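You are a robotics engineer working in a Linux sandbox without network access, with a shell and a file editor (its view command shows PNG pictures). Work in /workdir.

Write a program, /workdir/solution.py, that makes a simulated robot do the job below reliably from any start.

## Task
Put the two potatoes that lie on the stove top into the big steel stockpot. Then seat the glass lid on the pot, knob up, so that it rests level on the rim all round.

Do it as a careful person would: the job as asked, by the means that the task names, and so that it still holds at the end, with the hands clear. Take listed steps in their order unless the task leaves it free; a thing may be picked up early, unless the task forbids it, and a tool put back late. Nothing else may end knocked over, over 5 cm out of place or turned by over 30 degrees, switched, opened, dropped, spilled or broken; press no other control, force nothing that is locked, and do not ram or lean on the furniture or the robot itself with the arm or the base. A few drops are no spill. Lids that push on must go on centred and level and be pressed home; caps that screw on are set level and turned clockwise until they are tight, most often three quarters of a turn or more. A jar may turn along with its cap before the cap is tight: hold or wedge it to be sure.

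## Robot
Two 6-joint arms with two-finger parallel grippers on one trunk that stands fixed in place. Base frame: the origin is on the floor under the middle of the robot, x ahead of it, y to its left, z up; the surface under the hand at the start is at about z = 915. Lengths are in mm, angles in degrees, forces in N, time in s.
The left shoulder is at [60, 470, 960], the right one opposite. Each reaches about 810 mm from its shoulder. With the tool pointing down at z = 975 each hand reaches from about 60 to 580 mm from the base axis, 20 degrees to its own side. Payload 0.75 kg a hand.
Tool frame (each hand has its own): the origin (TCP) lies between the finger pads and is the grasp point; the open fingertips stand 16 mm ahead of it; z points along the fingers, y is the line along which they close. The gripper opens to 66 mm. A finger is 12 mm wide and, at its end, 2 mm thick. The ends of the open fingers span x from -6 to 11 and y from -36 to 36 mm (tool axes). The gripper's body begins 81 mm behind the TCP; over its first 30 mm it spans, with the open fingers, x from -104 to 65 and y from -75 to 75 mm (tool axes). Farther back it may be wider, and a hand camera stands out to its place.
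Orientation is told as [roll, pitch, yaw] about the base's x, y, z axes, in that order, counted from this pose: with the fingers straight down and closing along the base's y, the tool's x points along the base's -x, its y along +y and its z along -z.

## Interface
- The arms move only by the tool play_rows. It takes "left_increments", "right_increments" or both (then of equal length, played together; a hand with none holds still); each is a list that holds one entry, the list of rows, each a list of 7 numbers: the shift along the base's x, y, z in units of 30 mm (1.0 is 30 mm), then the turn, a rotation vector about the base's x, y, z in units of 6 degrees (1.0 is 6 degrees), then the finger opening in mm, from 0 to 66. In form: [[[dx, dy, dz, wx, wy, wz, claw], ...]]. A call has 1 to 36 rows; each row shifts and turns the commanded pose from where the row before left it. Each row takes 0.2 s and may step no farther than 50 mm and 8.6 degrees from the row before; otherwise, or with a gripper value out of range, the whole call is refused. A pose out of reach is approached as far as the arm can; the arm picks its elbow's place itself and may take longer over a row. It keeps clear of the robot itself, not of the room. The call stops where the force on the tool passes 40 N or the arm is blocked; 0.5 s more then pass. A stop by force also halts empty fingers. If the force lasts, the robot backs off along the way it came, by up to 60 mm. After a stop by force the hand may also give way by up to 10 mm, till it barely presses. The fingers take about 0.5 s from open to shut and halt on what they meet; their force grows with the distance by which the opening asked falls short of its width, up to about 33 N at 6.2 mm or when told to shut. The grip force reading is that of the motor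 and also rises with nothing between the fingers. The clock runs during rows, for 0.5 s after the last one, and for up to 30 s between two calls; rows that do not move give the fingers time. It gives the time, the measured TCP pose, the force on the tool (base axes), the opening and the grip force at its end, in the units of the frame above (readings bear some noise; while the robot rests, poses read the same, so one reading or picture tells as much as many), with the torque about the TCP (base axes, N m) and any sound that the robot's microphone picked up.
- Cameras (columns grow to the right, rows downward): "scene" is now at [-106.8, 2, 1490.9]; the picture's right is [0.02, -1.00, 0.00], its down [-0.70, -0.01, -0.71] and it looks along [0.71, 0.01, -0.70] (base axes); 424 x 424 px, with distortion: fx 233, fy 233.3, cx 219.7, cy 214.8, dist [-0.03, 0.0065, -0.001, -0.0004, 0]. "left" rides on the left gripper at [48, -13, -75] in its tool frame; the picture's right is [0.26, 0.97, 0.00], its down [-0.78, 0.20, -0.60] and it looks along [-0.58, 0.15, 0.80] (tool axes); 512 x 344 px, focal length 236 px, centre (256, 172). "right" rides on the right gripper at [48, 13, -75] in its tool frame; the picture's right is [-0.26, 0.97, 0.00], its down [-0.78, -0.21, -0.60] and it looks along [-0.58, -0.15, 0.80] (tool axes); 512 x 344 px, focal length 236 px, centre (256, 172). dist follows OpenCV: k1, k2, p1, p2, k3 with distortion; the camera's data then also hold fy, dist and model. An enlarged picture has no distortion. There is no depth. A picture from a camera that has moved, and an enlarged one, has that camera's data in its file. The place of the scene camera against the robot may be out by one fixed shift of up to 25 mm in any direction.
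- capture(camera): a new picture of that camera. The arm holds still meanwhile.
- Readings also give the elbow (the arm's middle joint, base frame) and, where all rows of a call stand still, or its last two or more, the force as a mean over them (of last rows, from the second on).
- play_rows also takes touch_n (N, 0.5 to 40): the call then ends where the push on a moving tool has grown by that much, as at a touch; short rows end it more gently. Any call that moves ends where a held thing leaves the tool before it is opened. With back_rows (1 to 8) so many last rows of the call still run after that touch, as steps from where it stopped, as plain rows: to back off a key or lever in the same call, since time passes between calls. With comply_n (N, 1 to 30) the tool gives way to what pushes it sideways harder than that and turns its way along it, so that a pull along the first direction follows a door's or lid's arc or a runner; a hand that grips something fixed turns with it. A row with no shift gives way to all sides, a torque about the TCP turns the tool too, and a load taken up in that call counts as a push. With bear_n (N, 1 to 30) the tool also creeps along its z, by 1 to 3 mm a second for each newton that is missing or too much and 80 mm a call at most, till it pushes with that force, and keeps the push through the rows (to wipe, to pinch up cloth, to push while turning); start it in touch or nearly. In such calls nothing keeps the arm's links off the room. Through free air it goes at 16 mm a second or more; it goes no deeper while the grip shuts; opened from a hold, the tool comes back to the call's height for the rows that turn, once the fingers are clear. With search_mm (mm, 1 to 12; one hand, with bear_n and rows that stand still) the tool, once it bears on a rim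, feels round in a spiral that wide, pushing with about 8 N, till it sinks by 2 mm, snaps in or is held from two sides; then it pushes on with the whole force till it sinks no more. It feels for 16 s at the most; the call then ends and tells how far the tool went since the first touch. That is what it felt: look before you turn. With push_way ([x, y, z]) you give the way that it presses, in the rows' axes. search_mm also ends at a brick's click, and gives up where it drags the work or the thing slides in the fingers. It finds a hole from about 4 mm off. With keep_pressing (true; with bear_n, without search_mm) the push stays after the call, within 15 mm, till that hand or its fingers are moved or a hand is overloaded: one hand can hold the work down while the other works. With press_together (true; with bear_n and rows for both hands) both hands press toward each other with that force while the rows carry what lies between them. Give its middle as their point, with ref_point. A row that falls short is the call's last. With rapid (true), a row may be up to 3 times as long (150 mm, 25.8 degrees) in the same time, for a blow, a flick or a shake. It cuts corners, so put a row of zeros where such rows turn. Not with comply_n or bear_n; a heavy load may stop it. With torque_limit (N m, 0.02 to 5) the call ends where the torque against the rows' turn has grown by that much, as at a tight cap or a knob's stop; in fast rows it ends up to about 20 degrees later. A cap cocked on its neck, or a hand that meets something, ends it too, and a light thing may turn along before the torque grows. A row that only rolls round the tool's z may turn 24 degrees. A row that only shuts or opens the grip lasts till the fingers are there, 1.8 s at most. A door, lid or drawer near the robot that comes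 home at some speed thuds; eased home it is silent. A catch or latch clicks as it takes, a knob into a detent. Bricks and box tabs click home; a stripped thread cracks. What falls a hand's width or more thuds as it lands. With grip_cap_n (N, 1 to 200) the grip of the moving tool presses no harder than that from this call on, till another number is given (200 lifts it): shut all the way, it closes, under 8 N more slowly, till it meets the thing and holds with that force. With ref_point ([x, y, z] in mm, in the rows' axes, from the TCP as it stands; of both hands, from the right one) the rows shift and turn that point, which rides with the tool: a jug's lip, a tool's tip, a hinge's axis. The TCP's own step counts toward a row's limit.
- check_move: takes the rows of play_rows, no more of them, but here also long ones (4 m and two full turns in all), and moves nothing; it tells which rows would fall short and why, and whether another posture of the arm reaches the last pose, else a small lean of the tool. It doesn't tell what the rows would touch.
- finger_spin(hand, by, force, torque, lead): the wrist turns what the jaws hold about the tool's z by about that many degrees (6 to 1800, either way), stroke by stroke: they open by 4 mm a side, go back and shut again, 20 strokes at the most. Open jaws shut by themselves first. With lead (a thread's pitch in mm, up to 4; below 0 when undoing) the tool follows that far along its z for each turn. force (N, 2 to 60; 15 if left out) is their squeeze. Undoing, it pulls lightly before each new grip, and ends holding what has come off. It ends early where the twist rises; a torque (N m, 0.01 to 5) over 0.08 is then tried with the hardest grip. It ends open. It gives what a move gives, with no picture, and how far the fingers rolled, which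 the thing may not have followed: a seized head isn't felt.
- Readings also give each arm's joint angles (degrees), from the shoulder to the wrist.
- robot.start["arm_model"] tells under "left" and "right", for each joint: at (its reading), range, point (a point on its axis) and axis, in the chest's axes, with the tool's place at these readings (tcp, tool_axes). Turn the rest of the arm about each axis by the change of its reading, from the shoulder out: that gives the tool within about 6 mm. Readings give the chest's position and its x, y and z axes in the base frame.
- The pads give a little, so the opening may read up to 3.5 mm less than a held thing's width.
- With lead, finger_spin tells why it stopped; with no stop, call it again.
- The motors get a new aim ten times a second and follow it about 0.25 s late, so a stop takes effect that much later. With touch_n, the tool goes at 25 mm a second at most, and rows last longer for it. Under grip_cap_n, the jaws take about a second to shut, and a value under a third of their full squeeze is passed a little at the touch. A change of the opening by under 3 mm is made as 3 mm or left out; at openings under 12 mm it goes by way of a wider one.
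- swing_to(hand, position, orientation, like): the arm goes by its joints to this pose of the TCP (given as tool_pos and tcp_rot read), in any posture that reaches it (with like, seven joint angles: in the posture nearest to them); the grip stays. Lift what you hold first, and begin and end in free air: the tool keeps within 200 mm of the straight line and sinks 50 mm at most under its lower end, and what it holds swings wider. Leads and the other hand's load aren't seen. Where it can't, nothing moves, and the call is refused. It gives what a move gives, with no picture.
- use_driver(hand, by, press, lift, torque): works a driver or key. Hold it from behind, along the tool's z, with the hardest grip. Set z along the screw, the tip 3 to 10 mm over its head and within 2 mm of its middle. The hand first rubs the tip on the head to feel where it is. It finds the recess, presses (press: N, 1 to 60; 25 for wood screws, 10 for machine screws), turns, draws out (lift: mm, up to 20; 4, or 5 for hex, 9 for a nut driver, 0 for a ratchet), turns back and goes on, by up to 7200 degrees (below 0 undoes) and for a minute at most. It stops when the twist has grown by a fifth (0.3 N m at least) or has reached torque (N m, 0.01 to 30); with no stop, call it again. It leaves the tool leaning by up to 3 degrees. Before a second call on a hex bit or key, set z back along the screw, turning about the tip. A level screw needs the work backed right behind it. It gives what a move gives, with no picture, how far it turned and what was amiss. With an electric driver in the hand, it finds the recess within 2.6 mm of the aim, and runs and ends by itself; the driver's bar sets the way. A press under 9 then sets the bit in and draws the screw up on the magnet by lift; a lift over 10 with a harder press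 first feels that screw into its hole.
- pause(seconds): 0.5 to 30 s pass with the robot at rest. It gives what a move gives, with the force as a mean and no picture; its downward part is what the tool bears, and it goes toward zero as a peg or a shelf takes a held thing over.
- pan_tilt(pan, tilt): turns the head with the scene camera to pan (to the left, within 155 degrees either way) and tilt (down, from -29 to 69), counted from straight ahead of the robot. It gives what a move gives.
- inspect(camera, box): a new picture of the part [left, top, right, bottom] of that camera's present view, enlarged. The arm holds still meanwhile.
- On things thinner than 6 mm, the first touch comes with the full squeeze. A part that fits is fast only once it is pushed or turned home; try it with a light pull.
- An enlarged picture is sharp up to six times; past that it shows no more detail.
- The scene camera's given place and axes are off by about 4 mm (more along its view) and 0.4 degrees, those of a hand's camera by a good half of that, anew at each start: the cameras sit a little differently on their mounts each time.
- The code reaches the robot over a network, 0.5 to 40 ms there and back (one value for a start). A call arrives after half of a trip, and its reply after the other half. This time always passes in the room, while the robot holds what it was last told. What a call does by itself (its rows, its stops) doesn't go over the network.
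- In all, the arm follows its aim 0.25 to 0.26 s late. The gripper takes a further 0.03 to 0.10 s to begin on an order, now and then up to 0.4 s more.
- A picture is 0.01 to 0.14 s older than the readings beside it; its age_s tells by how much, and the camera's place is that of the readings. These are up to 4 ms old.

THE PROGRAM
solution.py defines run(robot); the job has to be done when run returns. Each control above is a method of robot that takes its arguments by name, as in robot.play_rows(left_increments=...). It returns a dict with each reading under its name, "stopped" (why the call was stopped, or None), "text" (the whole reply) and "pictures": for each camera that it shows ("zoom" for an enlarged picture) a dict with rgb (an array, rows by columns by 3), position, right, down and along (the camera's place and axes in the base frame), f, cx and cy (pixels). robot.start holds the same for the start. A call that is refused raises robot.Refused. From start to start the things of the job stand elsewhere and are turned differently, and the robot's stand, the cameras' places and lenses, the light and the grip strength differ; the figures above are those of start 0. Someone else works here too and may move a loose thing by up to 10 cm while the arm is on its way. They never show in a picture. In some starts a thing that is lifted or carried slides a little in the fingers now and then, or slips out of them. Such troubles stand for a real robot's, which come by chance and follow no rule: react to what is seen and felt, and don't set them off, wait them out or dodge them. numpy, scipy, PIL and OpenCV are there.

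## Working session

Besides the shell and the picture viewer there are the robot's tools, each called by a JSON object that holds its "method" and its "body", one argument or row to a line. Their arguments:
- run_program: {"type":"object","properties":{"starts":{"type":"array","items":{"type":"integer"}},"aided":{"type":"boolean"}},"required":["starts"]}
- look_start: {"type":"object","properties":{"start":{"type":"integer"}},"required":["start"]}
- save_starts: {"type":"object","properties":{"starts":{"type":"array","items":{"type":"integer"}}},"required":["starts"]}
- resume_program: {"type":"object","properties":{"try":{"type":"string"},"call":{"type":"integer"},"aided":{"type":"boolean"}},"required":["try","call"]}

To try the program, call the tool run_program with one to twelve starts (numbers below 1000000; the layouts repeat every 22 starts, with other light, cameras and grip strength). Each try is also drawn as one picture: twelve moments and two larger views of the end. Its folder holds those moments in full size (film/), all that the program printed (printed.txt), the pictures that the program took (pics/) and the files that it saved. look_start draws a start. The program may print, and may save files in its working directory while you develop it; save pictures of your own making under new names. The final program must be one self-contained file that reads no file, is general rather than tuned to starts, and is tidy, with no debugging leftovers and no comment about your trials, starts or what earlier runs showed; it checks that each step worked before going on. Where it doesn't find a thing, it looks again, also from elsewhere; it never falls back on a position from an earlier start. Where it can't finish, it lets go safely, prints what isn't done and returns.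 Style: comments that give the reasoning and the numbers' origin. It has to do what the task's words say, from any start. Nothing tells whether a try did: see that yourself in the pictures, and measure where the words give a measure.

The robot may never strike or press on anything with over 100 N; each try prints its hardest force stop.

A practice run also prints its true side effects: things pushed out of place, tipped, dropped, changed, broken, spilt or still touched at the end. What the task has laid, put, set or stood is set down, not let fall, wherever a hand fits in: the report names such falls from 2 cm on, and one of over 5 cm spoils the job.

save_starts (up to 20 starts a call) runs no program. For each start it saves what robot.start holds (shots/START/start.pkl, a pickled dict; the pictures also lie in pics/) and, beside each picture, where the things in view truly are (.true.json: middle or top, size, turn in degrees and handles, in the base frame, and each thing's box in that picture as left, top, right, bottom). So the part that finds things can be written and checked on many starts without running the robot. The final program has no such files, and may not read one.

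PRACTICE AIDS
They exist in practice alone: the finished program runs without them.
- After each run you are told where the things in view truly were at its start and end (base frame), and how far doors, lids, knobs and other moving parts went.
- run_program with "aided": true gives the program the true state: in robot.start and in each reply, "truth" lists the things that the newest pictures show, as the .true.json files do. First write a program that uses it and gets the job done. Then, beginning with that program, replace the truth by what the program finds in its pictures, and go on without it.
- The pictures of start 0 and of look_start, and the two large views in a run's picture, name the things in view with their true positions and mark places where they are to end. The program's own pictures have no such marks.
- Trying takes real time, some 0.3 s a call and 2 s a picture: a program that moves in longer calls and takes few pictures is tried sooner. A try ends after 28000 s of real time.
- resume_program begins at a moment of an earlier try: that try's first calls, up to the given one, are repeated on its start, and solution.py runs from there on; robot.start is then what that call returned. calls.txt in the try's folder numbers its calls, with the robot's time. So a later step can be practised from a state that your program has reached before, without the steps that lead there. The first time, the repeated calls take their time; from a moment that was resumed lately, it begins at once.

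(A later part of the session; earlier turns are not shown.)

```bash
cd /workdir && cat runs/012_start0/printed.txt runs/012_start1/printed.txt; cut -c1-170 runs/012_start1/trace.txt
```

```text
   5    2.1 > find_pot ()
   6    2.1      TRUTH P[377, -157, 939] P[590, -261, 936] POT[593, -43, 978] LID[458, 262, 940]
   7    2.1  fit_pot = (Pot([ 585.5  -27.  1040.2] 178), 0.81)
   7    2.1  fit_level = ([ 585.3  -27.  1040. ], 0.69)
   7    2.1 > find_potatoes ()
   8    2.1  potatoes_in = (Potato([ 371.  -144.5  939. ] 21 0.81), Potato([ 580.5 -245.5  939. ] 78 0.78))
   8    2.1 plan_pick = ([ 342.9 -155.3 1110.     8.9   -4.5  -27.1], [ 370.4 -144.7  942.9    9.    -4.3  -25.3])
   8    2.1 > take_potato (, right, Potato([ 371.  -144.5  939. ] 21 0.81))
   8    2.1  plan_pick = ([ 342.9 -155.3 1110.     8.9   -4.5  -27.1], [ 370.4 -144.7  942.9    9.    -4.3  -25.3])
   9    6.2  reach r [ 342.9 -155.3 1110.     8.9   -4.5  -27.1] -> True off [ 0.1 -0.1  0. ] op 66.0
  10    6.2  potatoes_in = (Potato([ 370.5 -144.   939. ] 16 0.93))
  11    6.2  potatoes_in = (Potato([ 373.1 -144.7  936.6] 201 0.92))
  11    6.2  align (, [ 2.6 -0.7 -2.4])= None
  11    6.2  plan_pick = ([ 344.5 -155.7 1110.     8.9   -4.5  -26.8], [ 372.4 -145.   940.5    9.1   -4.2  -25.1])
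  12    7.2  reach r [ 344.5 -155.7 1110.     8.9   -4.5  -26.8] -> True off [ 0.3  0.9 -0.2] op 66.0
  13    8.9  reach r [ 358.5 -150.3 1025.3    9.    -4.4  -26. ] -> True off [-0.9  0.2  0.4] op 66.0
  14    8.9  potatoes_in = (Potato([ 373.8 -148.7  936.1] 20 0.94))
  14    8.9  align (, [ 0.7 -4.  -0.4])= None
  15   10.2  reach r [ 366.5 -151.5  980.9    9.1   -4.2  -25.1] -> True off [-0.5 -1.  -0.2] op 66.0
  16   10.2  potatoes_in = (Potato([ 373.5 -150.8  937.4] 20 0.95))
  16   10.2  align (, [-0.3 -2.1  1.3])= None
  17   11.8  reach r [ 372.9 -151.   941.3    9.1   -4.2  -24.6] -> True off [-0.7 -0.1  0.3] op 66.0
  18   11.8  potatoes_in = (Potato([ 373.  -152.4  939.7] 21 0.94))
  19   13.1  grip True 52.1
  21   16.8  reach r [ 344.5 -163.4 1110.     9.    -4.4  -26.1] -> True off [0.7 1.1 0.1] op 52.1
  21   16.8 take_potato = ..
  21   16.8 > lay_in_pot (, right, ..)
  21   16.8  plan_drop = ([ 618.1  -14.  1097.1   62.    -6.8   14. ], [631.1 -13.  958.1  48.4  -6.8  14. ])
  24   23.2  reach r [ 618.1  -14.  1097.1   62.    -6.8   14. ] -> True off [-0.5  0.   1.7] op 52.1
  24   23.2  > pot_stands ()
  25   23.2       TRUTH P[622, -14, 1093] P[590, -261, 936] POT[593, -43, 978] LID[458, 262, 940]
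  25   23.2   fit_level = ([ 588.7  -34.1 1040. ], 0.57)
  25   23.2  pot_stands = True
  26   24.1  [stopped] stopped in row 2 (right hand):
  28   26.3  lower r [ 621.4  -13.8 1062.4   58.6   -6.8   14. ] -> False off [-1.6 -1.2 -0.3] op 52.1
  29   27.6  lower r [ 624.6  -13.5 1027.6   55.2   -6.8   14. ] -> False off [-1.4 -1.2 -7.3] op 52.1
  30   28.7  lower r [627.9 -13.3 992.8  51.8  -6.8  14. ] -> False off [-0.9 -1.3  0.6] op 52.1
  31   30.2  lower r [631.1 -13.  958.1  48.4  -6.8  14. ] -> False off [-0.7 -1.3  0. ] op 52.1
  34   32.8  lower r [631.1 -13.  944.1  48.4  -6.8  14. ] -> True off [2.3 0.5 6.8] op 52.1
  35   33.9  release = None
  37   35.7  reach r [627.9 -13.3 992.8  51.8  -6.8  14. ] -> False off [3.  4.3 9.1] op 66.0
  38   36.8  [stopped] stopped in row 3 (right hand):
  39   38.0  [stopped] stopped in row 2 (right hand):
  39   38.0  reach r [ 624.6  -13.5 1027.6   55.2   -6.8   14. ] -> False off [0.8 0.5 6.8] op 66.0
  40   39.1  reach r [ 621.4  -13.8 1062.4   58.6   -6.8   14. ] -> True off [ 0.3 -0.8  1.5] op 66.0
  42   41.1  reach r [ 618.1  -14.  1097.1   62.    -6.8   14. ] -> False off [-0.9  1.3 18.5] op 66.0
  42   41.1 > count_potatoes ()
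  44   44.6  reach r [ 476.5 -126.1 1125.    24.     0.     0. ] -> True off [-2.1 -0.9 -2. ] op 66.0
  45   44.6      TRUTH P[639, -6, 945] P[590, -261, 936] POT[593, -43, 978] LID[458, 262, 940]
  45   44.6  potatoes_in = (Potato([648.8   9.7 944.5] 40 0.68))
  46   47.7 reach r [ 250. -400. 1170.    0.    0.    0.] -> True off [1.1 1.4 1.9] op 66.0
  46   47.7 > find_pot ()
  48   47.7  fit_pot = (Pot([ 588.4  -33.8 1039.8] 178), 0.81)
  48   47.7  fit_level = ([ 588.2  -33.9 1040. ], 0.70)
  48   47.7 > find_potatoes ()
  49   47.7  potatoes_in = (Potato([ 583.5 -252.   939. ] 78 0.78))
  49   47.7 plan_pick = ([ 556.2 -309.3 1110.    14.2   15.    60.9], [ 582.9 -253.3  944.9   15.3   13.8   56.4])
  49   47.7 > take_potato (, right, Potato([ 583.5 -252.   939. ] 78 0.78))
  49   47.7  plan_pick = ([ 556.2 -309.3 1110.    14.2   15.    60.9], [ 582.9 -253.3  944.9   15.3   13.8   56.4])
  51   52.9  reach r [ 556.2 -309.3 1110.    14.2   15.    60.9] -> True off [ 0.3 -1.2  1. ] op 66.0
  52   52.9  potatoes_in = (Potato([ 584.5 -251.5  939. ] 76 0.92))
  53   52.9  potatoes_in = (Potato([ 592.4 -257.2  945.8] 76 0.92))
  53   52.9  align (, [ 7.9 -5.7  6.8])= None
  53   52.9  plan_pick = ([ 561.  -327.5 1110.    16.4   19.5   61.7], [ 591.7 -258.8  952.    18.2   17.8   55.9])
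  54   54.1  reach r [ 561.  -327.5 1110.    16.4   19.5   61.7] -> True off [-1.7 -0.3  1.5] op 66.0
  58   58.0  reach r [ 576.3 -293.1 1031.    17.3   18.6   58.8] -> False off [0.3 0.5 2.6] op 66.0
  59   58.0  potatoes_in = (Potato([ 592.5 -259.1  941.5] 76 0.91))
  59   58.0  align (, [ 0.1 -1.9 -4.2])= None
  60   59.3  reach r [ 584.4 -277.1  986.7   17.7   18.2   57.5] -> True off [-1.1 -0.7  1.1] op 66.0
  61   59.3  potatoes_in = (Potato([ 591.9 -259.8  938. ] 76 0.93))
  61   59.3  align (, [-0.5 -0.7 -3.5])= None
  65   63.2  reach r [ 591.2 -261.4  944.2   18.2   17.8   56.2] -> False off [ 0.3 -1.2  6.6] op 66.0
  66   63.2  potatoes_in = (Potato([ 591.2 -263.3  943.4] 74 0.93))
  67   64.6  grip True 55.1
  68   67.5  reach r [ 559.8 -333.5 1110.    16.1   19.7   62.3] -> True off [ 4.5 -1.   2.8] op 55.1
  68   67.5 take_potato = ..
  68   67.5 > lay_in_pot (, right, ..)
  68   67.5  plan_drop = ([ 635.1  -51.2 1098.3   58.4  -16.5   24.5], [651.4 -50.2 961.8  47.3 -16.5  24.5])
  70   74.1  reach r [ 635.1  -51.2 1098.3   58.4  -16.5   24.5] -> True off [-1.   0.6  0.9] op 55.1
  70   74.1  > pot_stands ()
  71   74.1       TRUTH P[639, -6, 945] P[647, -52, 1087] POT[593, -43, 978] LID[458, 262, 940]
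  71   74.1   fit_level = ([ 595.8  -42.2 1040. ], 0.55)
  71   74.1  pot_stands = True
  73   76.6  lower r [ 639.2  -50.9 1064.2   55.6  -16.5   24.5] -> False off [-0.1  0.2 -4.4] op 55.1
  74   77.9  lower r [ 643.3  -50.7 1030.    52.9  -16.5   24.5] -> False off [-1.4 -0.2  2.1] op 55.1
  75   79.4  lower r [647.3 -50.4 995.9  50.1 -16.5  24.5] -> False off [ 0.2 -2.2 -0.1] op 55.1
  78   82.8  lower r [651.4 -50.2 961.8  47.3 -16.5  24.5] -> False off [ 2.7 -3.6 -3.6] op 55.1
  80   84.6  lower r [651.4 -50.2 945.3  47.3 -16.5  24.5] -> True off [-0.3 -0.5 13.3] op 55.1
  81   85.5  release = None
  83   87.7  reach r [647.3 -50.4 995.9  50.1 -16.5  24.5] -> False off [ -0.1   1.1 -25.2] op 66.0
  84   89.4  reach r [ 643.3  -50.7 1030.    52.9  -16.5   24.5] -> True off [ 0.2 -1.3  1.5] op 66.0
  86   91.3  reach r [ 639.2  -50.9 1064.2   55.6  -16.5   24.5] -> True off [-1.4  0.5  1.9] op 66.0
  87   92.4  reach r [ 635.1  -51.2 1098.3   58.4  -16.5   24.5] -> True off [-1.  -0.2 -4.5] op 66.0
  87   92.4 > count_potatoes ()
  88   95.3  reach r [ 482.3 -132.7 1125.    24.     0.     0. ] -> True off [1.8 0.6 1.3] op 66.0
  89   95.3      TRUTH P[638, 10, 950] P[666, -52, 941] POT[597, -38, 978] LID[458, 262, 940]
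  89   95.3  potatoes_in = (Potato([668.6 -41.7 944.5] 78 0.78), Potato([643.1  26.8 944.5] 51 0.55))
  90   98.7 reach r [ 250. -400. 1170.    0.    0.    0.] -> True off [0.9 3.  1.9] op 66.0
  90   98.7 > find_lid ()
  91   98.7  fit_level = ([ 601.8  -41.8 1040. ], 0.34)
  91   98.7  fit_level = ([ 607.8  -38.9 1083. ], 0.24)
  91   98.7  fit_level = ([ 601.2  -42.4 1040. ], 0.40)
  91   98.7  fit_lid = None
  93   98.7  fit_level = ([459.5 262.2 915. ], 0.83)
  93   98.7  fit_level = ([460.3 263.6 958. ], 0.43)
  93   98.7  fit_level = ([459.5 262.2 915. ], 0.99)
  93   98.7  fit_lid = [459.5 262.2 915. ]
  93   98.7 find_lid = [459.5 262.2 915. ]
  93   98.7 > find_pot ()
  95   98.7  fit_pot = (Pot([ 600.3  -37.4 1040.3] 2), 0.82)
  95   98.7  fit_level = ([ 600.6  -37.3 1040. ], 0.72)
  95   98.7 plan_lid = None
  95   98.7 plan_lid = (86.54, 48.00)
  95   98.7 > take_lid (, left, [459.5 262.2 915. ], 48.00)
  96  103.1  reach l [ 402.1  292.1 1110.    48.     0.     0. ] -> True off [ 1.8  0.7 -3.1] op 66.0
  97  105.2  reach l [ 402.1  292.1 1016.2   48.     0.     0. ] -> True off [-0.2  0.1  0.4] op 66.0
  98  105.2  fit_level = ([459.5 262.2 915. ], 0.82)
  99  105.2  fit_knob = ([458.1 263.  950.2], 1.06)
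 101  107.6  reach l [430.4 277.4 978.3  48.    0.    0. ] -> True off [-1.2  0.6 -1.1] op 66.0
 102  107.6  fit_knob = ([458.9 265.1 950.5], 1.04)
 103  109.0  reach l [457.6 265.7 951.8  48.   -0.    0. ] -> True off [-0.5  0.3  0.9] op 66.0
 104  109.0  fit_knob = ([460.  264.3 952.6], 0.93)
 105  110.4  grip True 39.6
 105  110.4  align (, [ 0.5  2.1 37.6])= None
 105  110.4 take_lid = True
 105  110.4 > set_lid (, left, 48.00, 915.00)
 107  112.3  reach l [459.3 266.1 973.4  48.    0.    0. ] -> True off [-1.3  0.2 -0.4] op 39.6
 108  113.0  reach l [459.3 266.1 973.4  48.    0.    0. ] -> True off [ 0.7 -0.3  3.3] op 39.6
 109  115.3  reach l [ 459.3  266.1 1108.4   48.     0.     0. ] -> True off [1.  4.7 0.8] op 39.6
 110  119.4  reach l [ 544.1   18.  1108.4   48.     0.     0. ] -> True off [ 1.8 -0.3 -7. ] op 39.6
 110  119.4  > pot_stands ()
 111  119.4       TRUTH P[638, 10, 950] P[666, -52, 941] POT[597, -38, 978] LID[544, 13, 1088]t1
 111  119.4   fit_level = ([ 599.5  -35.2 1040. ], 0.49)
 111  119.4  pot_stands = True
 112  120.5  [stopped] stopped in row 2 (left hand): 
 117  124.8  reach l [ 544.1   18.  1087.4   48.     0.     0. ] -> False off [-0.7  0.3  7.2] op 39.6
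 120  127.9  lower l [ 544.1   18.  1070.4   48.     0.     0. ] -> True off [-0.6  1.   7.2] op 39.6
 121  127.9      TRUTH P[638, 10, 950] P[666, -52, 941] POT[597, -38, 978] LID[541, 14, 1065]
 121  127.9  fit_level = ([ 545.5   16.2 1040. ], 0.64)
 122  129.5  release = None
 124  132.5  reach l [ 505.7   54.6 1124.6   48.     0.     0. ] -> True off [-1.   2.1 -0.4] op 66.0
 125  137.0 reach l [ 250.  430. 1170.    0.    0.    0.] -> True off [ 4.1 -2.8  7.1] op 66.0
 125  137.0 > find_lid ()
 126  137.0      TRUTH P[638, 10, 950] P[666, -52, 941] POT[597, -38, 978] LID[541, 13, 1065]
 126  137.0  fit_level = ([ 544.1   16.  1040. ], 0.82)
 126  137.0  fit_level = ([ 544.4   16.1 1083. ], 0.99)
 126  137.0  fit_level = ([ 543.5   15.8 1040. ], 0.78)
 126  137.0  fit_lid = [ 544.1   16.  1040. ]
 127  137.0  fit_level = ([ 544.2   16.  1040. ], 0.86)
 127  137.0  fit_level = ([ 544.5   16.1 1083. ], 1.04)
 127  137.0  fit_level = ([ 543.8   16.  1040. ], 0.80)
 127  137.0  fit_lid = [ 544.2   16.  1040. ]
 127  137.0 find_lid = [ 544.2   16.  1040. ]
 127  137.0 > pot_stands ()
 128  137.0  fit_level = ([ 599.   -35.1 1040. ], 0.47)
 128  137.0 pot_stands = True
 128  137.0 plan_lid = (6.19, 60.00)
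 128  137.0 plan_lid = (45.00, 60.00)
 128  137.0 > take_lid (, right, [ 544.2   16.  1040. ], 60.00)
 129  141.9  reach r [ 491.   -37.4 1126.5   60.     0.     0. ] -> True off [  1.1  -2.7 -14.5] op 66.0
 131  143.6  reach r [ 491.   -37.4 1126.5   60.     0.     0. ] -> True off [-0.5 -1.4 -0.5] op 66.0
 132  143.6  fit_level = ([ 544.6   15.4 1040. ], 0.66)
 133  143.6  fit_knob = ([ 537.4   15.6 1089.1], 0.87)
 137  147.4  reach r [ 511.9  -10.4 1110.1   60.     0.     0. ] -> True off [-0.8 -0.2  0.2] op 66.0
 138  147.4  fit_knob = ([ 537.6   15.  1088. ], 0.92)
 140  149.6  reach r [ 536.4   13.8 1089.    60.     0.     0. ] -> True off [ 0.6 -0.6 -0.9] op 66.0
 141  149.6  fit_knob = ([ 537.9   14.1 1089.5], 0.82)
 142  151.1  grip True 40.3
 142  151.1  align (, [-6.7 -1.3 49.5])= None
 142  151.1 take_lid = True
 142  151.1 > set_lid (, right, 60.00, 1040.00)
 143  151.8  reach r [ 537.2   12.9 1101.4   60.     0.     0. ] -> True off [-1.2  0.9 -0.5] op 40.3
 146  155.2  [stopped] stopped in row 1 (right hand):
 147  155.9  reach r [ 594.4  -36.5 1101.4   60.     0.     0. ] -> True off [-0.3  0.3 -6.9] op 40.3
 147  155.9  > pot_stands ()
 148  155.9       TRUTH P[638, 10, 950] P[666, -52, 941] POT[597, -38, 978] LID[598, -35, 1070]t1
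 148  155.9   fit_level = ([ 592.3  -36.4 1040. ], 0.54)
 148  155.9  pot_stands = True
 150  157.3  reach r [ 594.4  -36.5 1098.4   60.     0.     0. ] -> True off [-1.  -0.1  1.1] op 40.3
 153  160.4  lower r [ 594.4  -36.5 1081.4   60.     0.     0. ] -> True off [1.3 1.1 8.5] op 39.9
 154  160.4      TRUTH P[638, 10, 950] P[666, -52, 941] POT[597, -38, 978] LID[599, -33, 1066]
 154  160.4  fit_level = ([ 597.9  -31.8 1040. ], 0.58)
 155  161.4  > pot_stands ()
 156  161.4       TRUTH P[638, 10, 950] P[666, -52, 941] POT[597, -38, 978] LID[600, -34, 1083]
 156  161.4   fit_level = ([ 594.2  -36.4 1040. ], 0.46)
 156  161.4  pot_stands = True
 157  162.6  [stopped] stopped in row 2 (right hand):
 162  166.9  reach r [ 592.2  -40.1 1098.9   60.     0.     0. ] -> False off [ 0.4 -0.5 -8.2] op 39.9
 164  168.5  lower r [ 592.2  -40.1 1081.9   60.     0.     0. ] -> True off [-1.7 -1.3  7.5] op 39.9
 165  168.5      TRUTH P[638, 10, 950] P[666, -52, 941] POT[597, -38, 978] LID[594, -40, 1065]
 165  168.5  fit_level = ([ 592.6  -38.7 1040. ], 0.57)
 166  169.5  > pot_stands ()
 167  169.5       TRUTH P[638, 10, 950] P[666, -52, 941] POT[597, -38, 978] LID[594, -40, 1079]
 167  169.5   fit_level = ([ 593.3  -36.4 1040. ], 0.49)
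 167  169.5  pot_stands = True
 169  171.2  reach r [ 592.3  -39.2 1098.4   60.     0.     0. ] -> True off [-0.1 -1.1 -0.1] op 39.9
 172  173.9  lower r [ 592.3  -39.2 1081.4   60.     0.     0. ] -> True off [0.7 0.1 7.8] op 39.9
 173  173.9      TRUTH P[638, 10, 950] P[666, -52, 941] POT[597, -38, 978] LID[596, -38, 1065]
 173  173.9  fit_level = ([ 594.4  -35.9 1040. ], 0.58)
 174  175.0  release = None
 177  179.1  reach r [ 545.8  -76.6 1125.7   60.     0.     0. ] -> True off [-0.5 -0.9  1.7] op 66.0
 178  183.6 reach r [ 250. -400. 1170.    0.    0.    0.] -> True off [ 3.8  3.3 10. ] op 66.0
 178  183.6 > find_lid ()
 179  183.6  fit_level = ([ 592.1  -36.2 1040. ], 0.77)
 179  183.6  fit_level = ([ 593.   -36.2 1083. ], 1.06)
 179  183.6  fit_level = ([ 591.2  -35.8 1040. ], 0.71)
 179  183.6  fit_lid = [ 592.1  -36.2 1040. ]
 180  183.6  fit_level = ([ 592.8  -36.  1040. ], 0.79)
 180  183.6  fit_level = ([ 593.3  -36.2 1083. ], 1.04)
 180  183.6  fit_level = ([ 592.1  -35.9 1040. ], 0.72)
 180  183.6  fit_lid = [ 592.8  -36.  1040. ]
 180  183.6 find_lid = [ 592.8  -36.  1040. ]
 180  183.6 > pot_stands ()
 181  183.6  fit_level = ([ 593.6  -36.7 1040. ], 0.58)
 181  183.6 pot_stands = True
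```

View /workdir/runs/012_start1/film.png

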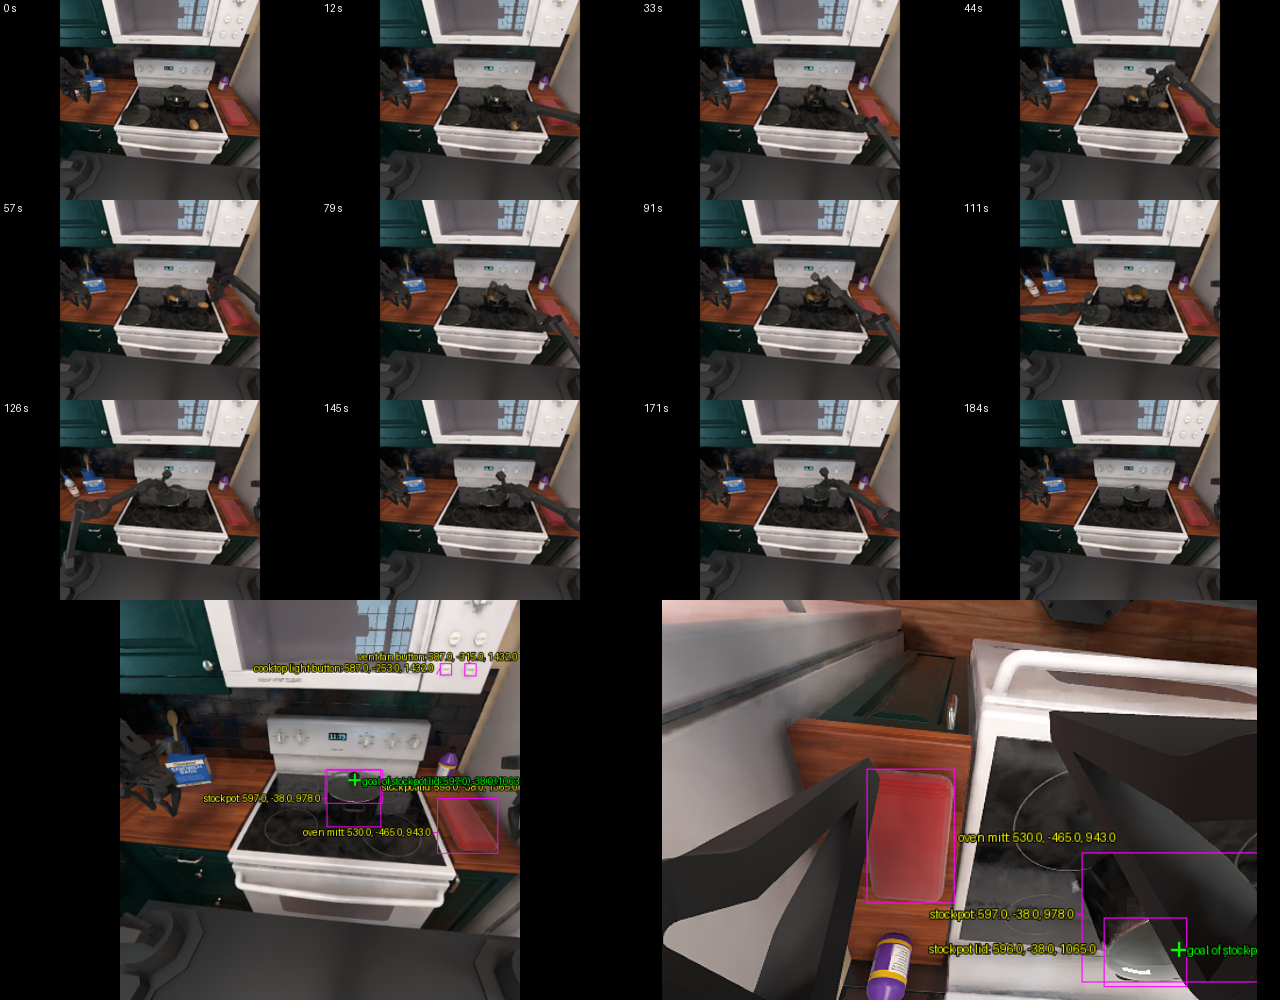

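{"method": "run_program", "body": {
  "starts": [2,3,4,5,6,7,8,9,10,11],
  "aided": true
}}

```text
start 2: the program ran to its end; ended at 161 s after 157 calls; force stops 0; side effects: none; picture: runs/013_start2/film.png
truly, at the start (base frame, mm): potato middle [542.0, -282.0, 936.0], turned 178.0 degrees; stockpot middle [461.0, -81.0, 978.0], turned 173.0 degrees; potato middle [337.0, -306.0, 939.0], turned 9.0 degrees; stockpot lid middle [518.0, 221.0, 940.0], turned -66.0 degrees; oven mitt middle [480.0, -515.0, 943.0]; vent fan button middle [537.0, -365.0, 1432.0], slid to -0.0 (shut 0.0, open 3.0); cooktop light button middle [537.0, -303.0, 1432.0], slid to -0.0 (shut 0.0, open 3.0); utensil unit top drawer middle [500.0, 529.0, 805.0], slid to 0.0 (shut 0.0, open 400.0); microwave stop button middle [537.0, -365.0, 1497.0], slid to -0.0 (shut 0.0, open 3.0); microwave start button middle [537.0, -303.0, 1497.0], slid to -0.0 (shut 0.0, open 3.0)
truly, at the end (base frame, mm): stockpot middle [461.0, -81.0, 978.0], turned 173.0 degrees; stockpot lid middle [463.0, -81.0, 1065.0], turned -95.0 degrees; oven mitt middle [480.0, -515.0, 943.0]; vent fan button middle [537.0, -365.0, 1432.0], slid to -0.0 (shut 0.0, open 3.0); cooktop light button middle [537.0, -303.0, 1432.0], slid to -0.0 (shut 0.0, open 3.0); microwave stop button middle [537.0, -365.0, 1497.0], slid to -0.0 (shut 0.0, open 3.0); microwave start button middle [537.0, -303.0, 1497.0], slid to -0.0 (shut 0.0, open 3.0)
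truly, parts that move: vent fan button slides from 0 (shut) to 3 (open) mm: -0 at the start, -0 to -0 on the way, -0 at the end; cooktop light button slides from 0 (shut) to 3 (open) mm: -0 at the start, -0 to -0 on the way, -0 at the end; utensil unit top drawer slides from 0 (shut) to 400 (open) mm: 0 at the start, 0 to 0 on the way, 0 at the end; microwave stop button slides from 0 (shut) to 3 (open) mm: -0 at the start, -0 to -0 on the way, -0 at the end; microwave start button slides from 0 (shut) to 3 (open) mm: -0 at the start, -0 to -0 on the way, -0 at the end; oven door turns from 0 (shut) to 88 (open) degrees: -0 at the start, -0 to -0 on the way, -0 at the end; oven knob turns from 0 (shut) to 300 (open) degrees: 0 at the start, 0 to 0 on the way, 0 at the end; back right burner knob turns from 0 (shut) to 270 (open) degrees: 0 at the start, 0 to 0 on the way, 0 at the end

start 3: the program ran to its end; ended at 219 s after 212 calls; force stops 5, the hardest at 40 N; side effects: none; picture: runs/013_start3/film.png
truly, at the start (base frame, mm): potato middle [412.0, -304.0, 936.0], turned -103.0 degrees; stockpot middle [594.0, -50.0, 978.0], turned 176.0 degrees; potato middle [305.0, -229.0, 939.0], turned -120.0 degrees; stockpot lid middle [524.0, 208.0, 940.0], turned -172.0 degrees; cooktop light button middle [537.0, -303.0, 1432.0], slid to -0.0 (shut 0.0, open 3.0); vent fan button middle [537.0, -365.0, 1432.0], slid to -0.0 (shut 0.0, open 3.0); microwave start button middle [537.0, -303.0, 1497.0], slid to -0.0 (shut 0.0, open 3.0); microwave stop button middle [537.0, -365.0, 1497.0], slid to -0.0 (shut 0.0, open 3.0); utensil unit top drawer middle [500.0, 529.0, 805.0], slid to 0.0 (shut 0.0, open 400.0)
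truly, at the end (base frame, mm): stockpot middle [594.0, -50.0, 978.0], turned 176.0 degrees; stockpot lid middle [595.0, -50.0, 1065.0], turned 171.0 degrees; oven mitt middle [480.0, -515.0, 943.0]; vent fan button middle [537.0, -365.0, 1432.0], slid to -0.0 (shut 0.0, open 3.0); cooktop light button middle [537.0, -303.0, 1432.0], slid to -0.0 (shut 0.0, open 3.0); microwave stop button middle [537.0, -365.0, 1497.0], slid to -0.0 (shut 0.0, open 3.0); microwave start button middle [537.0, -303.0, 1497.0], slid to -0.0 (shut 0.0, open 3.0); utensil unit top drawer middle [500.0, 529.0, 805.0], slid to 0.0 (shut 0.0, open 400.0)
truly, parts that move: cooktop light button slides from 0 (shut) to 3 (open) mm: -0 at the start, -0 to -0 on the way, -0 at the end; vent fan button slides from 0 (shut) to 3 (open) mm: -0 at the start, -0 to -0 on the way, -0 at the end; microwave start button slides from 0 (shut) to 3 (open) mm: -0 at the start, -0 to -0 on the way, -0 at the end; microwave stop button slides from 0 (shut) to 3 (open) mm: -0 at the start, -0 to -0 on the way, -0 at the end; utensil unit top drawer slides from 0 (shut) to 400 (open) mm: 0 at the start, 0 to 0 on the way, 0 at the end; oven door turns from 0 (shut) to 88 (open) degrees: -0 at the start, -0 to -0 on the way, -0 at the end; oven knob turns from 0 (shut) to 300 (open) degrees: 0 at the start, 0 to 0 on the way, 0 at the end; back left burner knob turns from 0 (shut) to 270 (open) degrees: 0 at the start, 0 to 0 on the way, 0 at the end

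start 4: the program ran to its end; ended at 159 s after 140 calls; force stops 0; side effects: none; picture: runs/013_start4/film.png
truly, at the start (base frame, mm): potato middle [538.0, -393.0, 936.0], turned -122.0 degrees; stockpot middle [371.0, -130.0, 978.0], turned 90.0 degrees; potato middle [336.0, -381.0, 939.0], turned 81.0 degrees; stockpot lid middle [422.0, 167.0, 940.0], turned -166.0 degrees; cooktop light button middle [537.0, -353.0, 1432.0], slid to -0.0 (shut 0.0, open 3.0); utensil unit top drawer middle [500.0, 479.0, 805.0], slid to 0.0 (shut 0.0, open 400.0)
truly, at the end (base frame, mm): stockpot middle [371.0, -130.0, 978.0], turned 90.0 degrees; stockpot lid middle [373.0, -132.0, 1065.0], turned 168.0 degrees; oven mitt middle [480.0, -565.0, 943.0]; vent fan button middle [537.0, -415.0, 1432.0], slid to -0.0 (shut 0.0, open 3.0); cooktop light button middle [537.0, -353.0, 1432.0], slid to -0.0 (shut 0.0, open 3.0); utensil unit top drawer middle [500.0, 479.0, 805.0], slid to 0.0 (shut 0.0, open 400.0)
truly, parts that move: cooktop light button slides from 0 (shut) to 3 (open) mm: -0 at the start, -0 to -0 on the way, -0 at the end; utensil unit top drawer slides from 0 (shut) to 400 (open) mm: 0 at the start, 0 to 0 on the way, 0 at the end; oven knob turns from 0 (shut) to 300 (open) degrees: 0 at the start, 0 to 0 on the way, 0 at the end; oven door turns from 0 (shut) to 88 (open) degrees: -0 at the start, -0 to -0 on the way, -0 at the end; front right burner knob turns from 0 (shut) to 270 (open) degrees: 0 at the start, 0 to 0 on the way, 0 at the end; back right burner knob turns from 0 (shut) to 270 (open) degrees: 0 at the start, 0 to 0 on the way, 0 at the end; front left burner knob turns from 0 (shut) to 270 (open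) degrees: 0 at the start, 0 to 0 on the way, 0 at the end; back left burner knob turns from 0 (shut) to 270 (open) degrees: 0 at the start, 0 to 0 on the way, 0 at the end

start 5: the program ran to its end; ended at 192 s after 192 calls; force stops 16, the hardest at 40 N; side effects: none; picture: runs/013_start5/film.png
truly, at the start (base frame, mm): potato middle [485.0, -324.0, 936.0], turned -88.0 degrees; stockpot middle [491.0, -122.0, 978.0], turned 1.0 degrees; potato middle [331.0, -353.0, 939.0], turned 116.0 degrees; stockpot lid middle [400.0, 210.0, 940.0], turned 76.0 degrees; cooktop light button middle [537.0, -303.0, 1432.0], slid to -0.0 (shut 0.0, open 3.0); vent fan button middle [537.0, -365.0, 1432.0], slid to -0.0 (shut 0.0, open 3.0); microwave start button middle [537.0, -303.0, 1497.0], slid to -0.0 (shut 0.0, open 3.0); microwave stop button middle [537.0, -365.0, 1497.0], slid to -0.0 (shut 0.0, open 3.0); utensil unit top drawer middle [500.0, 529.0, 805.0], slid to 0.0 (shut 0.0, open 400.0); oven mitt middle [480.0, -515.0, 943.0]
truly, at the end (base frame, mm): stockpot middle [492.0, -122.0, 978.0], turned 0.0 degrees; stockpot lid middle [492.0, -122.0, 1065.0], turned 53.0 degrees; oven mitt middle [480.0, -515.0, 943.0]; vent fan button middle [537.0, -365.0, 1432.0], slid to -0.0 (shut 0.0, open 3.0); cooktop light button middle [537.0, -303.0, 1432.0], slid to -0.0 (shut 0.0, open 3.0); microwave stop button middle [537.0, -365.0, 1497.0], slid to -0.0 (shut 0.0, open 3.0)
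truly, parts that move: cooktop light button slides from 0 (shut) to 3 (open) mm: -0 at the start, -0 to -0 on the way, -0 at the end; vent fan button slides from 0 (shut) to 3 (open) mm: -0 at the start, -0 to -0 on the way, -0 at the end; microwave start button slides from 0 (shut) to 3 (open) mm: -0 at the start, -0 to -0 on the way, -0 at the end; microwave stop button slides from 0 (shut) to 3 (open) mm: -0 at the start, -0 to -0 on the way, -0 at the end; utensil unit top drawer slides from 0 (shut) to 400 (open) mm: 0 at the start, 0 to 0 on the way, 0 at the end; oven knob turns from 0 (shut) to 300 (open) degrees: 0 at the start, 0 to 0 on the way, 0 at the end; back right burner knob turns from 0 (shut) to 270 (open) degrees: 0 at the start, 0 to 0 on the way, 0 at the end; back left burner knob turns from 0 (shut) to 270 (open) degrees: 0 at the start, 0 to 0 on the way, 0 at the end

start 6: the program ran to its end; ended at 191 s after 189 calls; force stops 6, the hardest at 40 N; side effects: none; picture: runs/013_start6/film.png
truly, at the start (base frame, mm): potato middle [660.0, -302.0, 936.0], turned 47.0 degrees; stockpot middle [569.0, -30.0, 978.0], turned 90.0 degrees; potato middle [485.0, -268.0, 939.0], turned 150.0 degrees; stockpot lid middle [570.0, 266.0, 940.0], turned 104.0 degrees; oven mitt middle [630.0, -465.0, 943.0]
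truly, at the end (base frame, mm): stockpot middle [573.0, -30.0, 978.0], turned 91.0 degrees; stockpot lid middle [571.0, -29.0, 1065.0], turned 76.0 degrees; oven mitt middle [630.0, -465.0, 943.0]
truly, parts that move: vent fan button slides from 0 (shut) to 3 (open) mm: -0 at the start, -0 to -0 on the way, -0 at the end; cooktop light button slides from 0 (shut) to 3 (open) mm: -0 at the start, -0 to -0 on the way, -0 at the end; microwave stop button slides from 0 (shut) to 3 (open) mm: -0 at the start, -0 to -0 on the way, -0 at the end; microwave start button slides from 0 (shut) to 3 (open) mm: -0 at the start, -0 to -0 on the way, -0 at the end; oven knob turns from 0 (shut) to 300 (open) degrees: 0 at the start, 0 to 0 on the way, 0 at the end; back left burner knob turns from 0 (shut) to 270 (open) degrees: 0 at the start, 0 to 0 on the way, 0 at the end; back right burner knob turns from 0 (shut) to 270 (open) degrees: 0 at the start, 0 to 0 on the way, 0 at the end; microwave turntable turns from 0 (shut) to 360 (open) degrees: 0 at the start, 0 to 0 on the way, 0 at the end

start 7: the program ran to its end; ended at 151 s after 145 calls; force stops 3, the hardest at 40 N; side effects: none; picture: runs/013_start7/film.png
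truly, at the start (base frame, mm): potato middle [534.0, -281.0, 936.0], turned 48.0 degrees; stockpot middle [501.0, -54.0, 978.0], turned 171.0 degrees; potato middle [413.0, -285.0, 939.0], turned 164.0 degrees; stockpot lid middle [517.0, 267.0, 940.0], turned 52.0 degrees; oven mitt middle [530.0, -465.0, 943.0]; vent fan button middle [587.0, -315.0, 1432.0], slid to -0.0 (shut 0.0, open 3.0); utensil unit top drawer middle [550.0, 579.0, 805.0], slid to 0.0 (shut 0.0, open 400.0)
truly, at the end (base frame, mm): stockpot middle [503.0, -52.0, 978.0], turned 171.0 degrees; stockpot lid middle [505.0, -53.0, 1065.0], turned 25.0 degrees; oven mitt middle [530.0, -465.0, 943.0]; vent fan button middle [587.0, -315.0, 1432.0], slid to -0.0 (shut 0.0, open 3.0)
truly, parts that move: vent fan button slides from 0 (shut) to 3 (open) mm: -0 at the start, -0 to -0 on the way, -0 at the end; utensil unit top drawer slides from 0 (shut) to 400 (open) mm: 0 at the start, 0 to 0 on the way, 0 at the end; cooktop light button slides from 0 (shut) to 3 (open) mm: -0 at the start, -0 to -0 on the way, -0 at the end; microwave stop button slides from 0 (shut) to 3 (open) mm: -0 at the start, -0 to -0 on the way, -0 at the end; microwave start button slides from 0 (shut) to 3 (open) mm: -0 at the start, -0 to -0 on the way, -0 at the end; oven knob turns from 0 (shut) to 300 (open) degrees: 0 at the start, 0 to 0 on the way, 0 at the end; back right burner knob turns from 0 (shut) to 270 (open) degrees: 0 at the start, 0 to 0 on the way, 0 at the end; back left burner knob turns from 0 (shut) to 270 (open) degrees: 0 at the start, 0 to 0 on the way, 0 at the end

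start 8: the program ran to its end; ended at 158 s after 157 calls; force stops 0; side effects: none; picture: runs/013_start8/film.png
truly, at the start (base frame, mm): potato middle [568.0, -278.0, 936.0], turned -2.0 degrees; stockpot middle [539.0, -76.0, 978.0], turned -8.0 degrees; potato middle [393.0, -347.0, 939.0], turned -11.0 degrees; stockpot lid middle [509.0, 197.0, 940.0], turned -177.0 degrees; oven mitt middle [480.0, -515.0, 943.0]; vent fan button middle [537.0, -365.0, 1432.0], slid to -0.0 (shut 0.0, open 3.0); cooktop light button middle [537.0, -303.0, 1432.0], slid to -0.0 (shut 0.0, open 3.0); utensil unit top drawer middle [500.0, 529.0, 805.0], slid to 0.0 (shut 0.0, open 400.0); microwave stop button middle [537.0, -365.0, 1497.0], slid to -0.0 (shut 0.0, open 3.0); microwave start button middle [537.0, -303.0, 1497.0], slid to -0.0 (shut 0.0, open 3.0)
truly, at the end (base frame, mm): stockpot middle [551.0, -76.0, 978.0], turned -8.0 degrees; stockpot lid middle [552.0, -76.0, 1065.0], turned 157.0 degrees; oven mitt middle [480.0, -515.0, 943.0]; vent fan button middle [537.0, -365.0, 1432.0], slid to -0.0 (shut 0.0, open 3.0); cooktop light button middle [537.0, -303.0, 1432.0], slid to -0.0 (shut 0.0, open 3.0); microwave stop button middle [537.0, -365.0, 1497.0], slid to -0.0 (shut 0.0, open 3.0); microwave start button middle [537.0, -303.0, 1497.0], slid to -0.0 (shut 0.0, open 3.0)
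truly, parts that move: vent fan button slides from 0 (shut) to 3 (open) mm: -0 at the start, -0 to -0 on the way, -0 at the end; cooktop light button slides from 0 (shut) to 3 (open) mm: -0 at the start, -0 to -0 on the way, -0 at the end; utensil unit top drawer slides from 0 (shut) to 400 (open) mm: 0 at the start, 0 to 0 on the way, 0 at the end; microwave stop button slides from 0 (shut) to 3 (open) mm: -0 at the start, -0 to -0 on the way, -0 at the end; microwave start button slides from 0 (shut) to 3 (open) mm: -0 at the start, -0 to -0 on the way, -0 at the end; front right burner knob turns from 0 (shut) to 270 (open) degrees: 0 at the start, 0 to 0 on the way, 0 at the end; back right burner knob turns from 0 (shut) to 270 (open) degrees: 0 at the start, 0 to 0 on the way, 0 at the end; oven knob turns from 0 (shut) to 300 (open) degrees: 0 at the start, 0 to 0 on the way, 0 at the end

start 9: the program ran to its end; ended at 158 s after 138 calls; force stops 2, the hardest at 40 N; side effects: none; picture: runs/013_start9/film.png
truly, at the start (base frame, mm): potato middle [477.0, -351.0, 936.0], turned 114.0 degrees; stockpot middle [465.0, -73.0, 978.0], turned -179.0 degrees; potato middle [328.0, -283.0, 939.0], turned -166.0 degrees; stockpot lid middle [412.0, 224.0, 940.0], turned 171.0 degrees; oven mitt middle [480.0, -515.0, 943.0]; utensil unit top drawer middle [500.0, 529.0, 805.0], slid to 0.0 (shut 0.0, open 400.0)
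truly, at the end (base frame, mm): stockpot middle [465.0, -73.0, 978.0], turned -179.0 degrees; stockpot lid middle [465.0, -73.0, 1065.0], turned 152.0 degrees; oven mitt middle [480.0, -515.0, 943.0]
truly, parts that move: utensil unit top drawer slides from 0 (shut) to 400 (open) mm: 0 at the start, 0 to 0 on the way, 0 at the end; oven door turns from 0 (shut) to 88 (open) degrees: -0 at the start, -0 to -0 on the way, -0 at the end; oven knob turns from 0 (shut) to 300 (open) degrees: 0 at the start, 0 to 0 on the way, 0 at the end; back left burner knob turns from 0 (shut) to 270 (open) degrees: 0 at the start, 0 to 0 on the way, 0 at the end; back right burner knob turns from 0 (shut) to 270 (open) degrees: 0 at the start, 0 to 0 on the way, 0 at the end; front left burner knob turns from 0 (shut) to 270 (open) degrees: 0 at the start, 0 to 0 on the way, 0 at the end; front right burner knob turns from 0 (shut) to 270 (open) degrees: 0 at the start, 0 to 0 on the way, 0 at the end; microwave door turns from 0 (shut) to 88 (open) degrees: 0 at the start, 0 to 0 on the way, 0 at the end

start 10: the program ran to its end; ended at 175 s after 172 calls; force stops 6, the hardest at 40 N; side effects: none; picture: runs/013_start10/film.png
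truly, at the start (base frame, mm): potato middle [617.0, -269.0, 936.0], turned 39.0 degrees; stockpot middle [536.0, -45.0, 978.0], turned -173.0 degrees; potato middle [501.0, -295.0, 939.0], turned 83.0 degrees; stockpot lid middle [627.0, 261.0, 940.0], turned 89.0 degrees; oven mitt middle [630.0, -465.0, 943.0]
truly, at the end (base frame, mm): stockpot middle [536.0, -45.0, 978.0], turned -173.0 degrees; stockpot lid middle [535.0, -45.0, 1065.0], turned 60.0 degrees; oven mitt middle [630.0, -465.0, 943.0]
truly, parts that move: vent fan button slides from 0 (shut) to 3 (open) mm: -0 at the start, -0 to -0 on the way, -0 at the end; cooktop light button slides from 0 (shut) to 3 (open) mm: -0 at the start, -0 to -0 on the way, -0 at the end; oven knob turns from 0 (shut) to 300 (open) degrees: 0 at the start, 0 to 0 on the way, 0 at the end; oven door turns from 0 (shut) to 88 (open) degrees: -0 at the start, -0 to -0 on the way, -0 at the end; front right burner knob turns from 0 (shut) to 270 (open) degrees: 0 at the start, 0 to 0 on the way, 0 at the end; back right burner knob turns from 0 (shut) to 270 (open) degrees: 0 at the start, 0 to 0 on the way, 0 at the end; front left burner knob turns from 0 (shut) to 270 (open) degrees: 0 at the start, 0 to 0 on the way, 0 at the end; back left burner knob turns from 0 (shut) to 270 (open) degrees: 0 at the start, 0 to 0 on the way, 0 at the end

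start 11: the program ran to its end; ended at 235 s after 234 calls; force stops 2, the hardest at 40 N; side effects: potato was let fall 4 cm into its place; picture: runs/013_start11/film.png
truly, at the start (base frame, mm): potato middle [545.0, -308.0, 936.0], turned 162.0 degrees; stockpot middle [500.0, -37.0, 978.0], turned 90.0 degrees; potato middle [418.0, -244.0, 939.0], turned -25.0 degrees; stockpot lid middle [480.0, 203.0, 940.0], turned 0.0 degrees; oven mitt middle [530.0, -515.0, 943.0]; vent fan button middle [587.0, -365.0, 1432.0], slid to -0.0 (shut 0.0, open 3.0); cooktop light button middle [587.0, -303.0, 1432.0], slid to -0.0 (shut 0.0, open 3.0); utensil unit top drawer middle [550.0, 529.0, 805.0], slid to 0.0 (shut 0.0, open 400.0)
truly, at the end (base frame, mm): stockpot middle [503.0, -35.0, 978.0], turned 90.0 degrees; stockpot lid middle [500.0, -35.0, 1065.0], turned -15.0 degrees; oven mitt middle [530.0, -515.0, 943.0]; vent fan button middle [587.0, -365.0, 1432.0], slid to -0.0 (shut 0.0, open 3.0); cooktop light button middle [587.0, -303.0, 1432.0], slid to -0.0 (shut 0.0, open 3.0)
truly, parts that move: vent fan button slides from 0 (shut) to 3 (open) mm: -0 at the start, -0 to -0 on the way, -0 at the end; cooktop light button slides from 0 (shut) to 3 (open) mm: -0 at the start, -0 to -0 on the way, -0 at the end; utensil unit top drawer slides from 0 (shut) to 400 (open) mm: 0 at the start, 0 to 0 on the way, 0 at the end; microwave start button slides from 0 (shut) to 3 (open) mm: -0 at the start, -0 to -0 on the way, -0 at the end; microwave stop button slides from 0 (shut) to 3 (open) mm: -0 at the start, -0 to -0 on the way, -0 at the end; oven door turns from 0 (shut) to 88 (open) degrees: -0 at the start, -0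 to -0 on the way, -0 at the end; oven knob turns from 0 (shut) to 300 (open) degrees: 0 at the start, 0 to 0 on the way, 0 at the end; back left burner knob turns from 0 (shut) to 270 (open) degrees: 0 at the start, 0 to 0 on the way, 0 at the end
```

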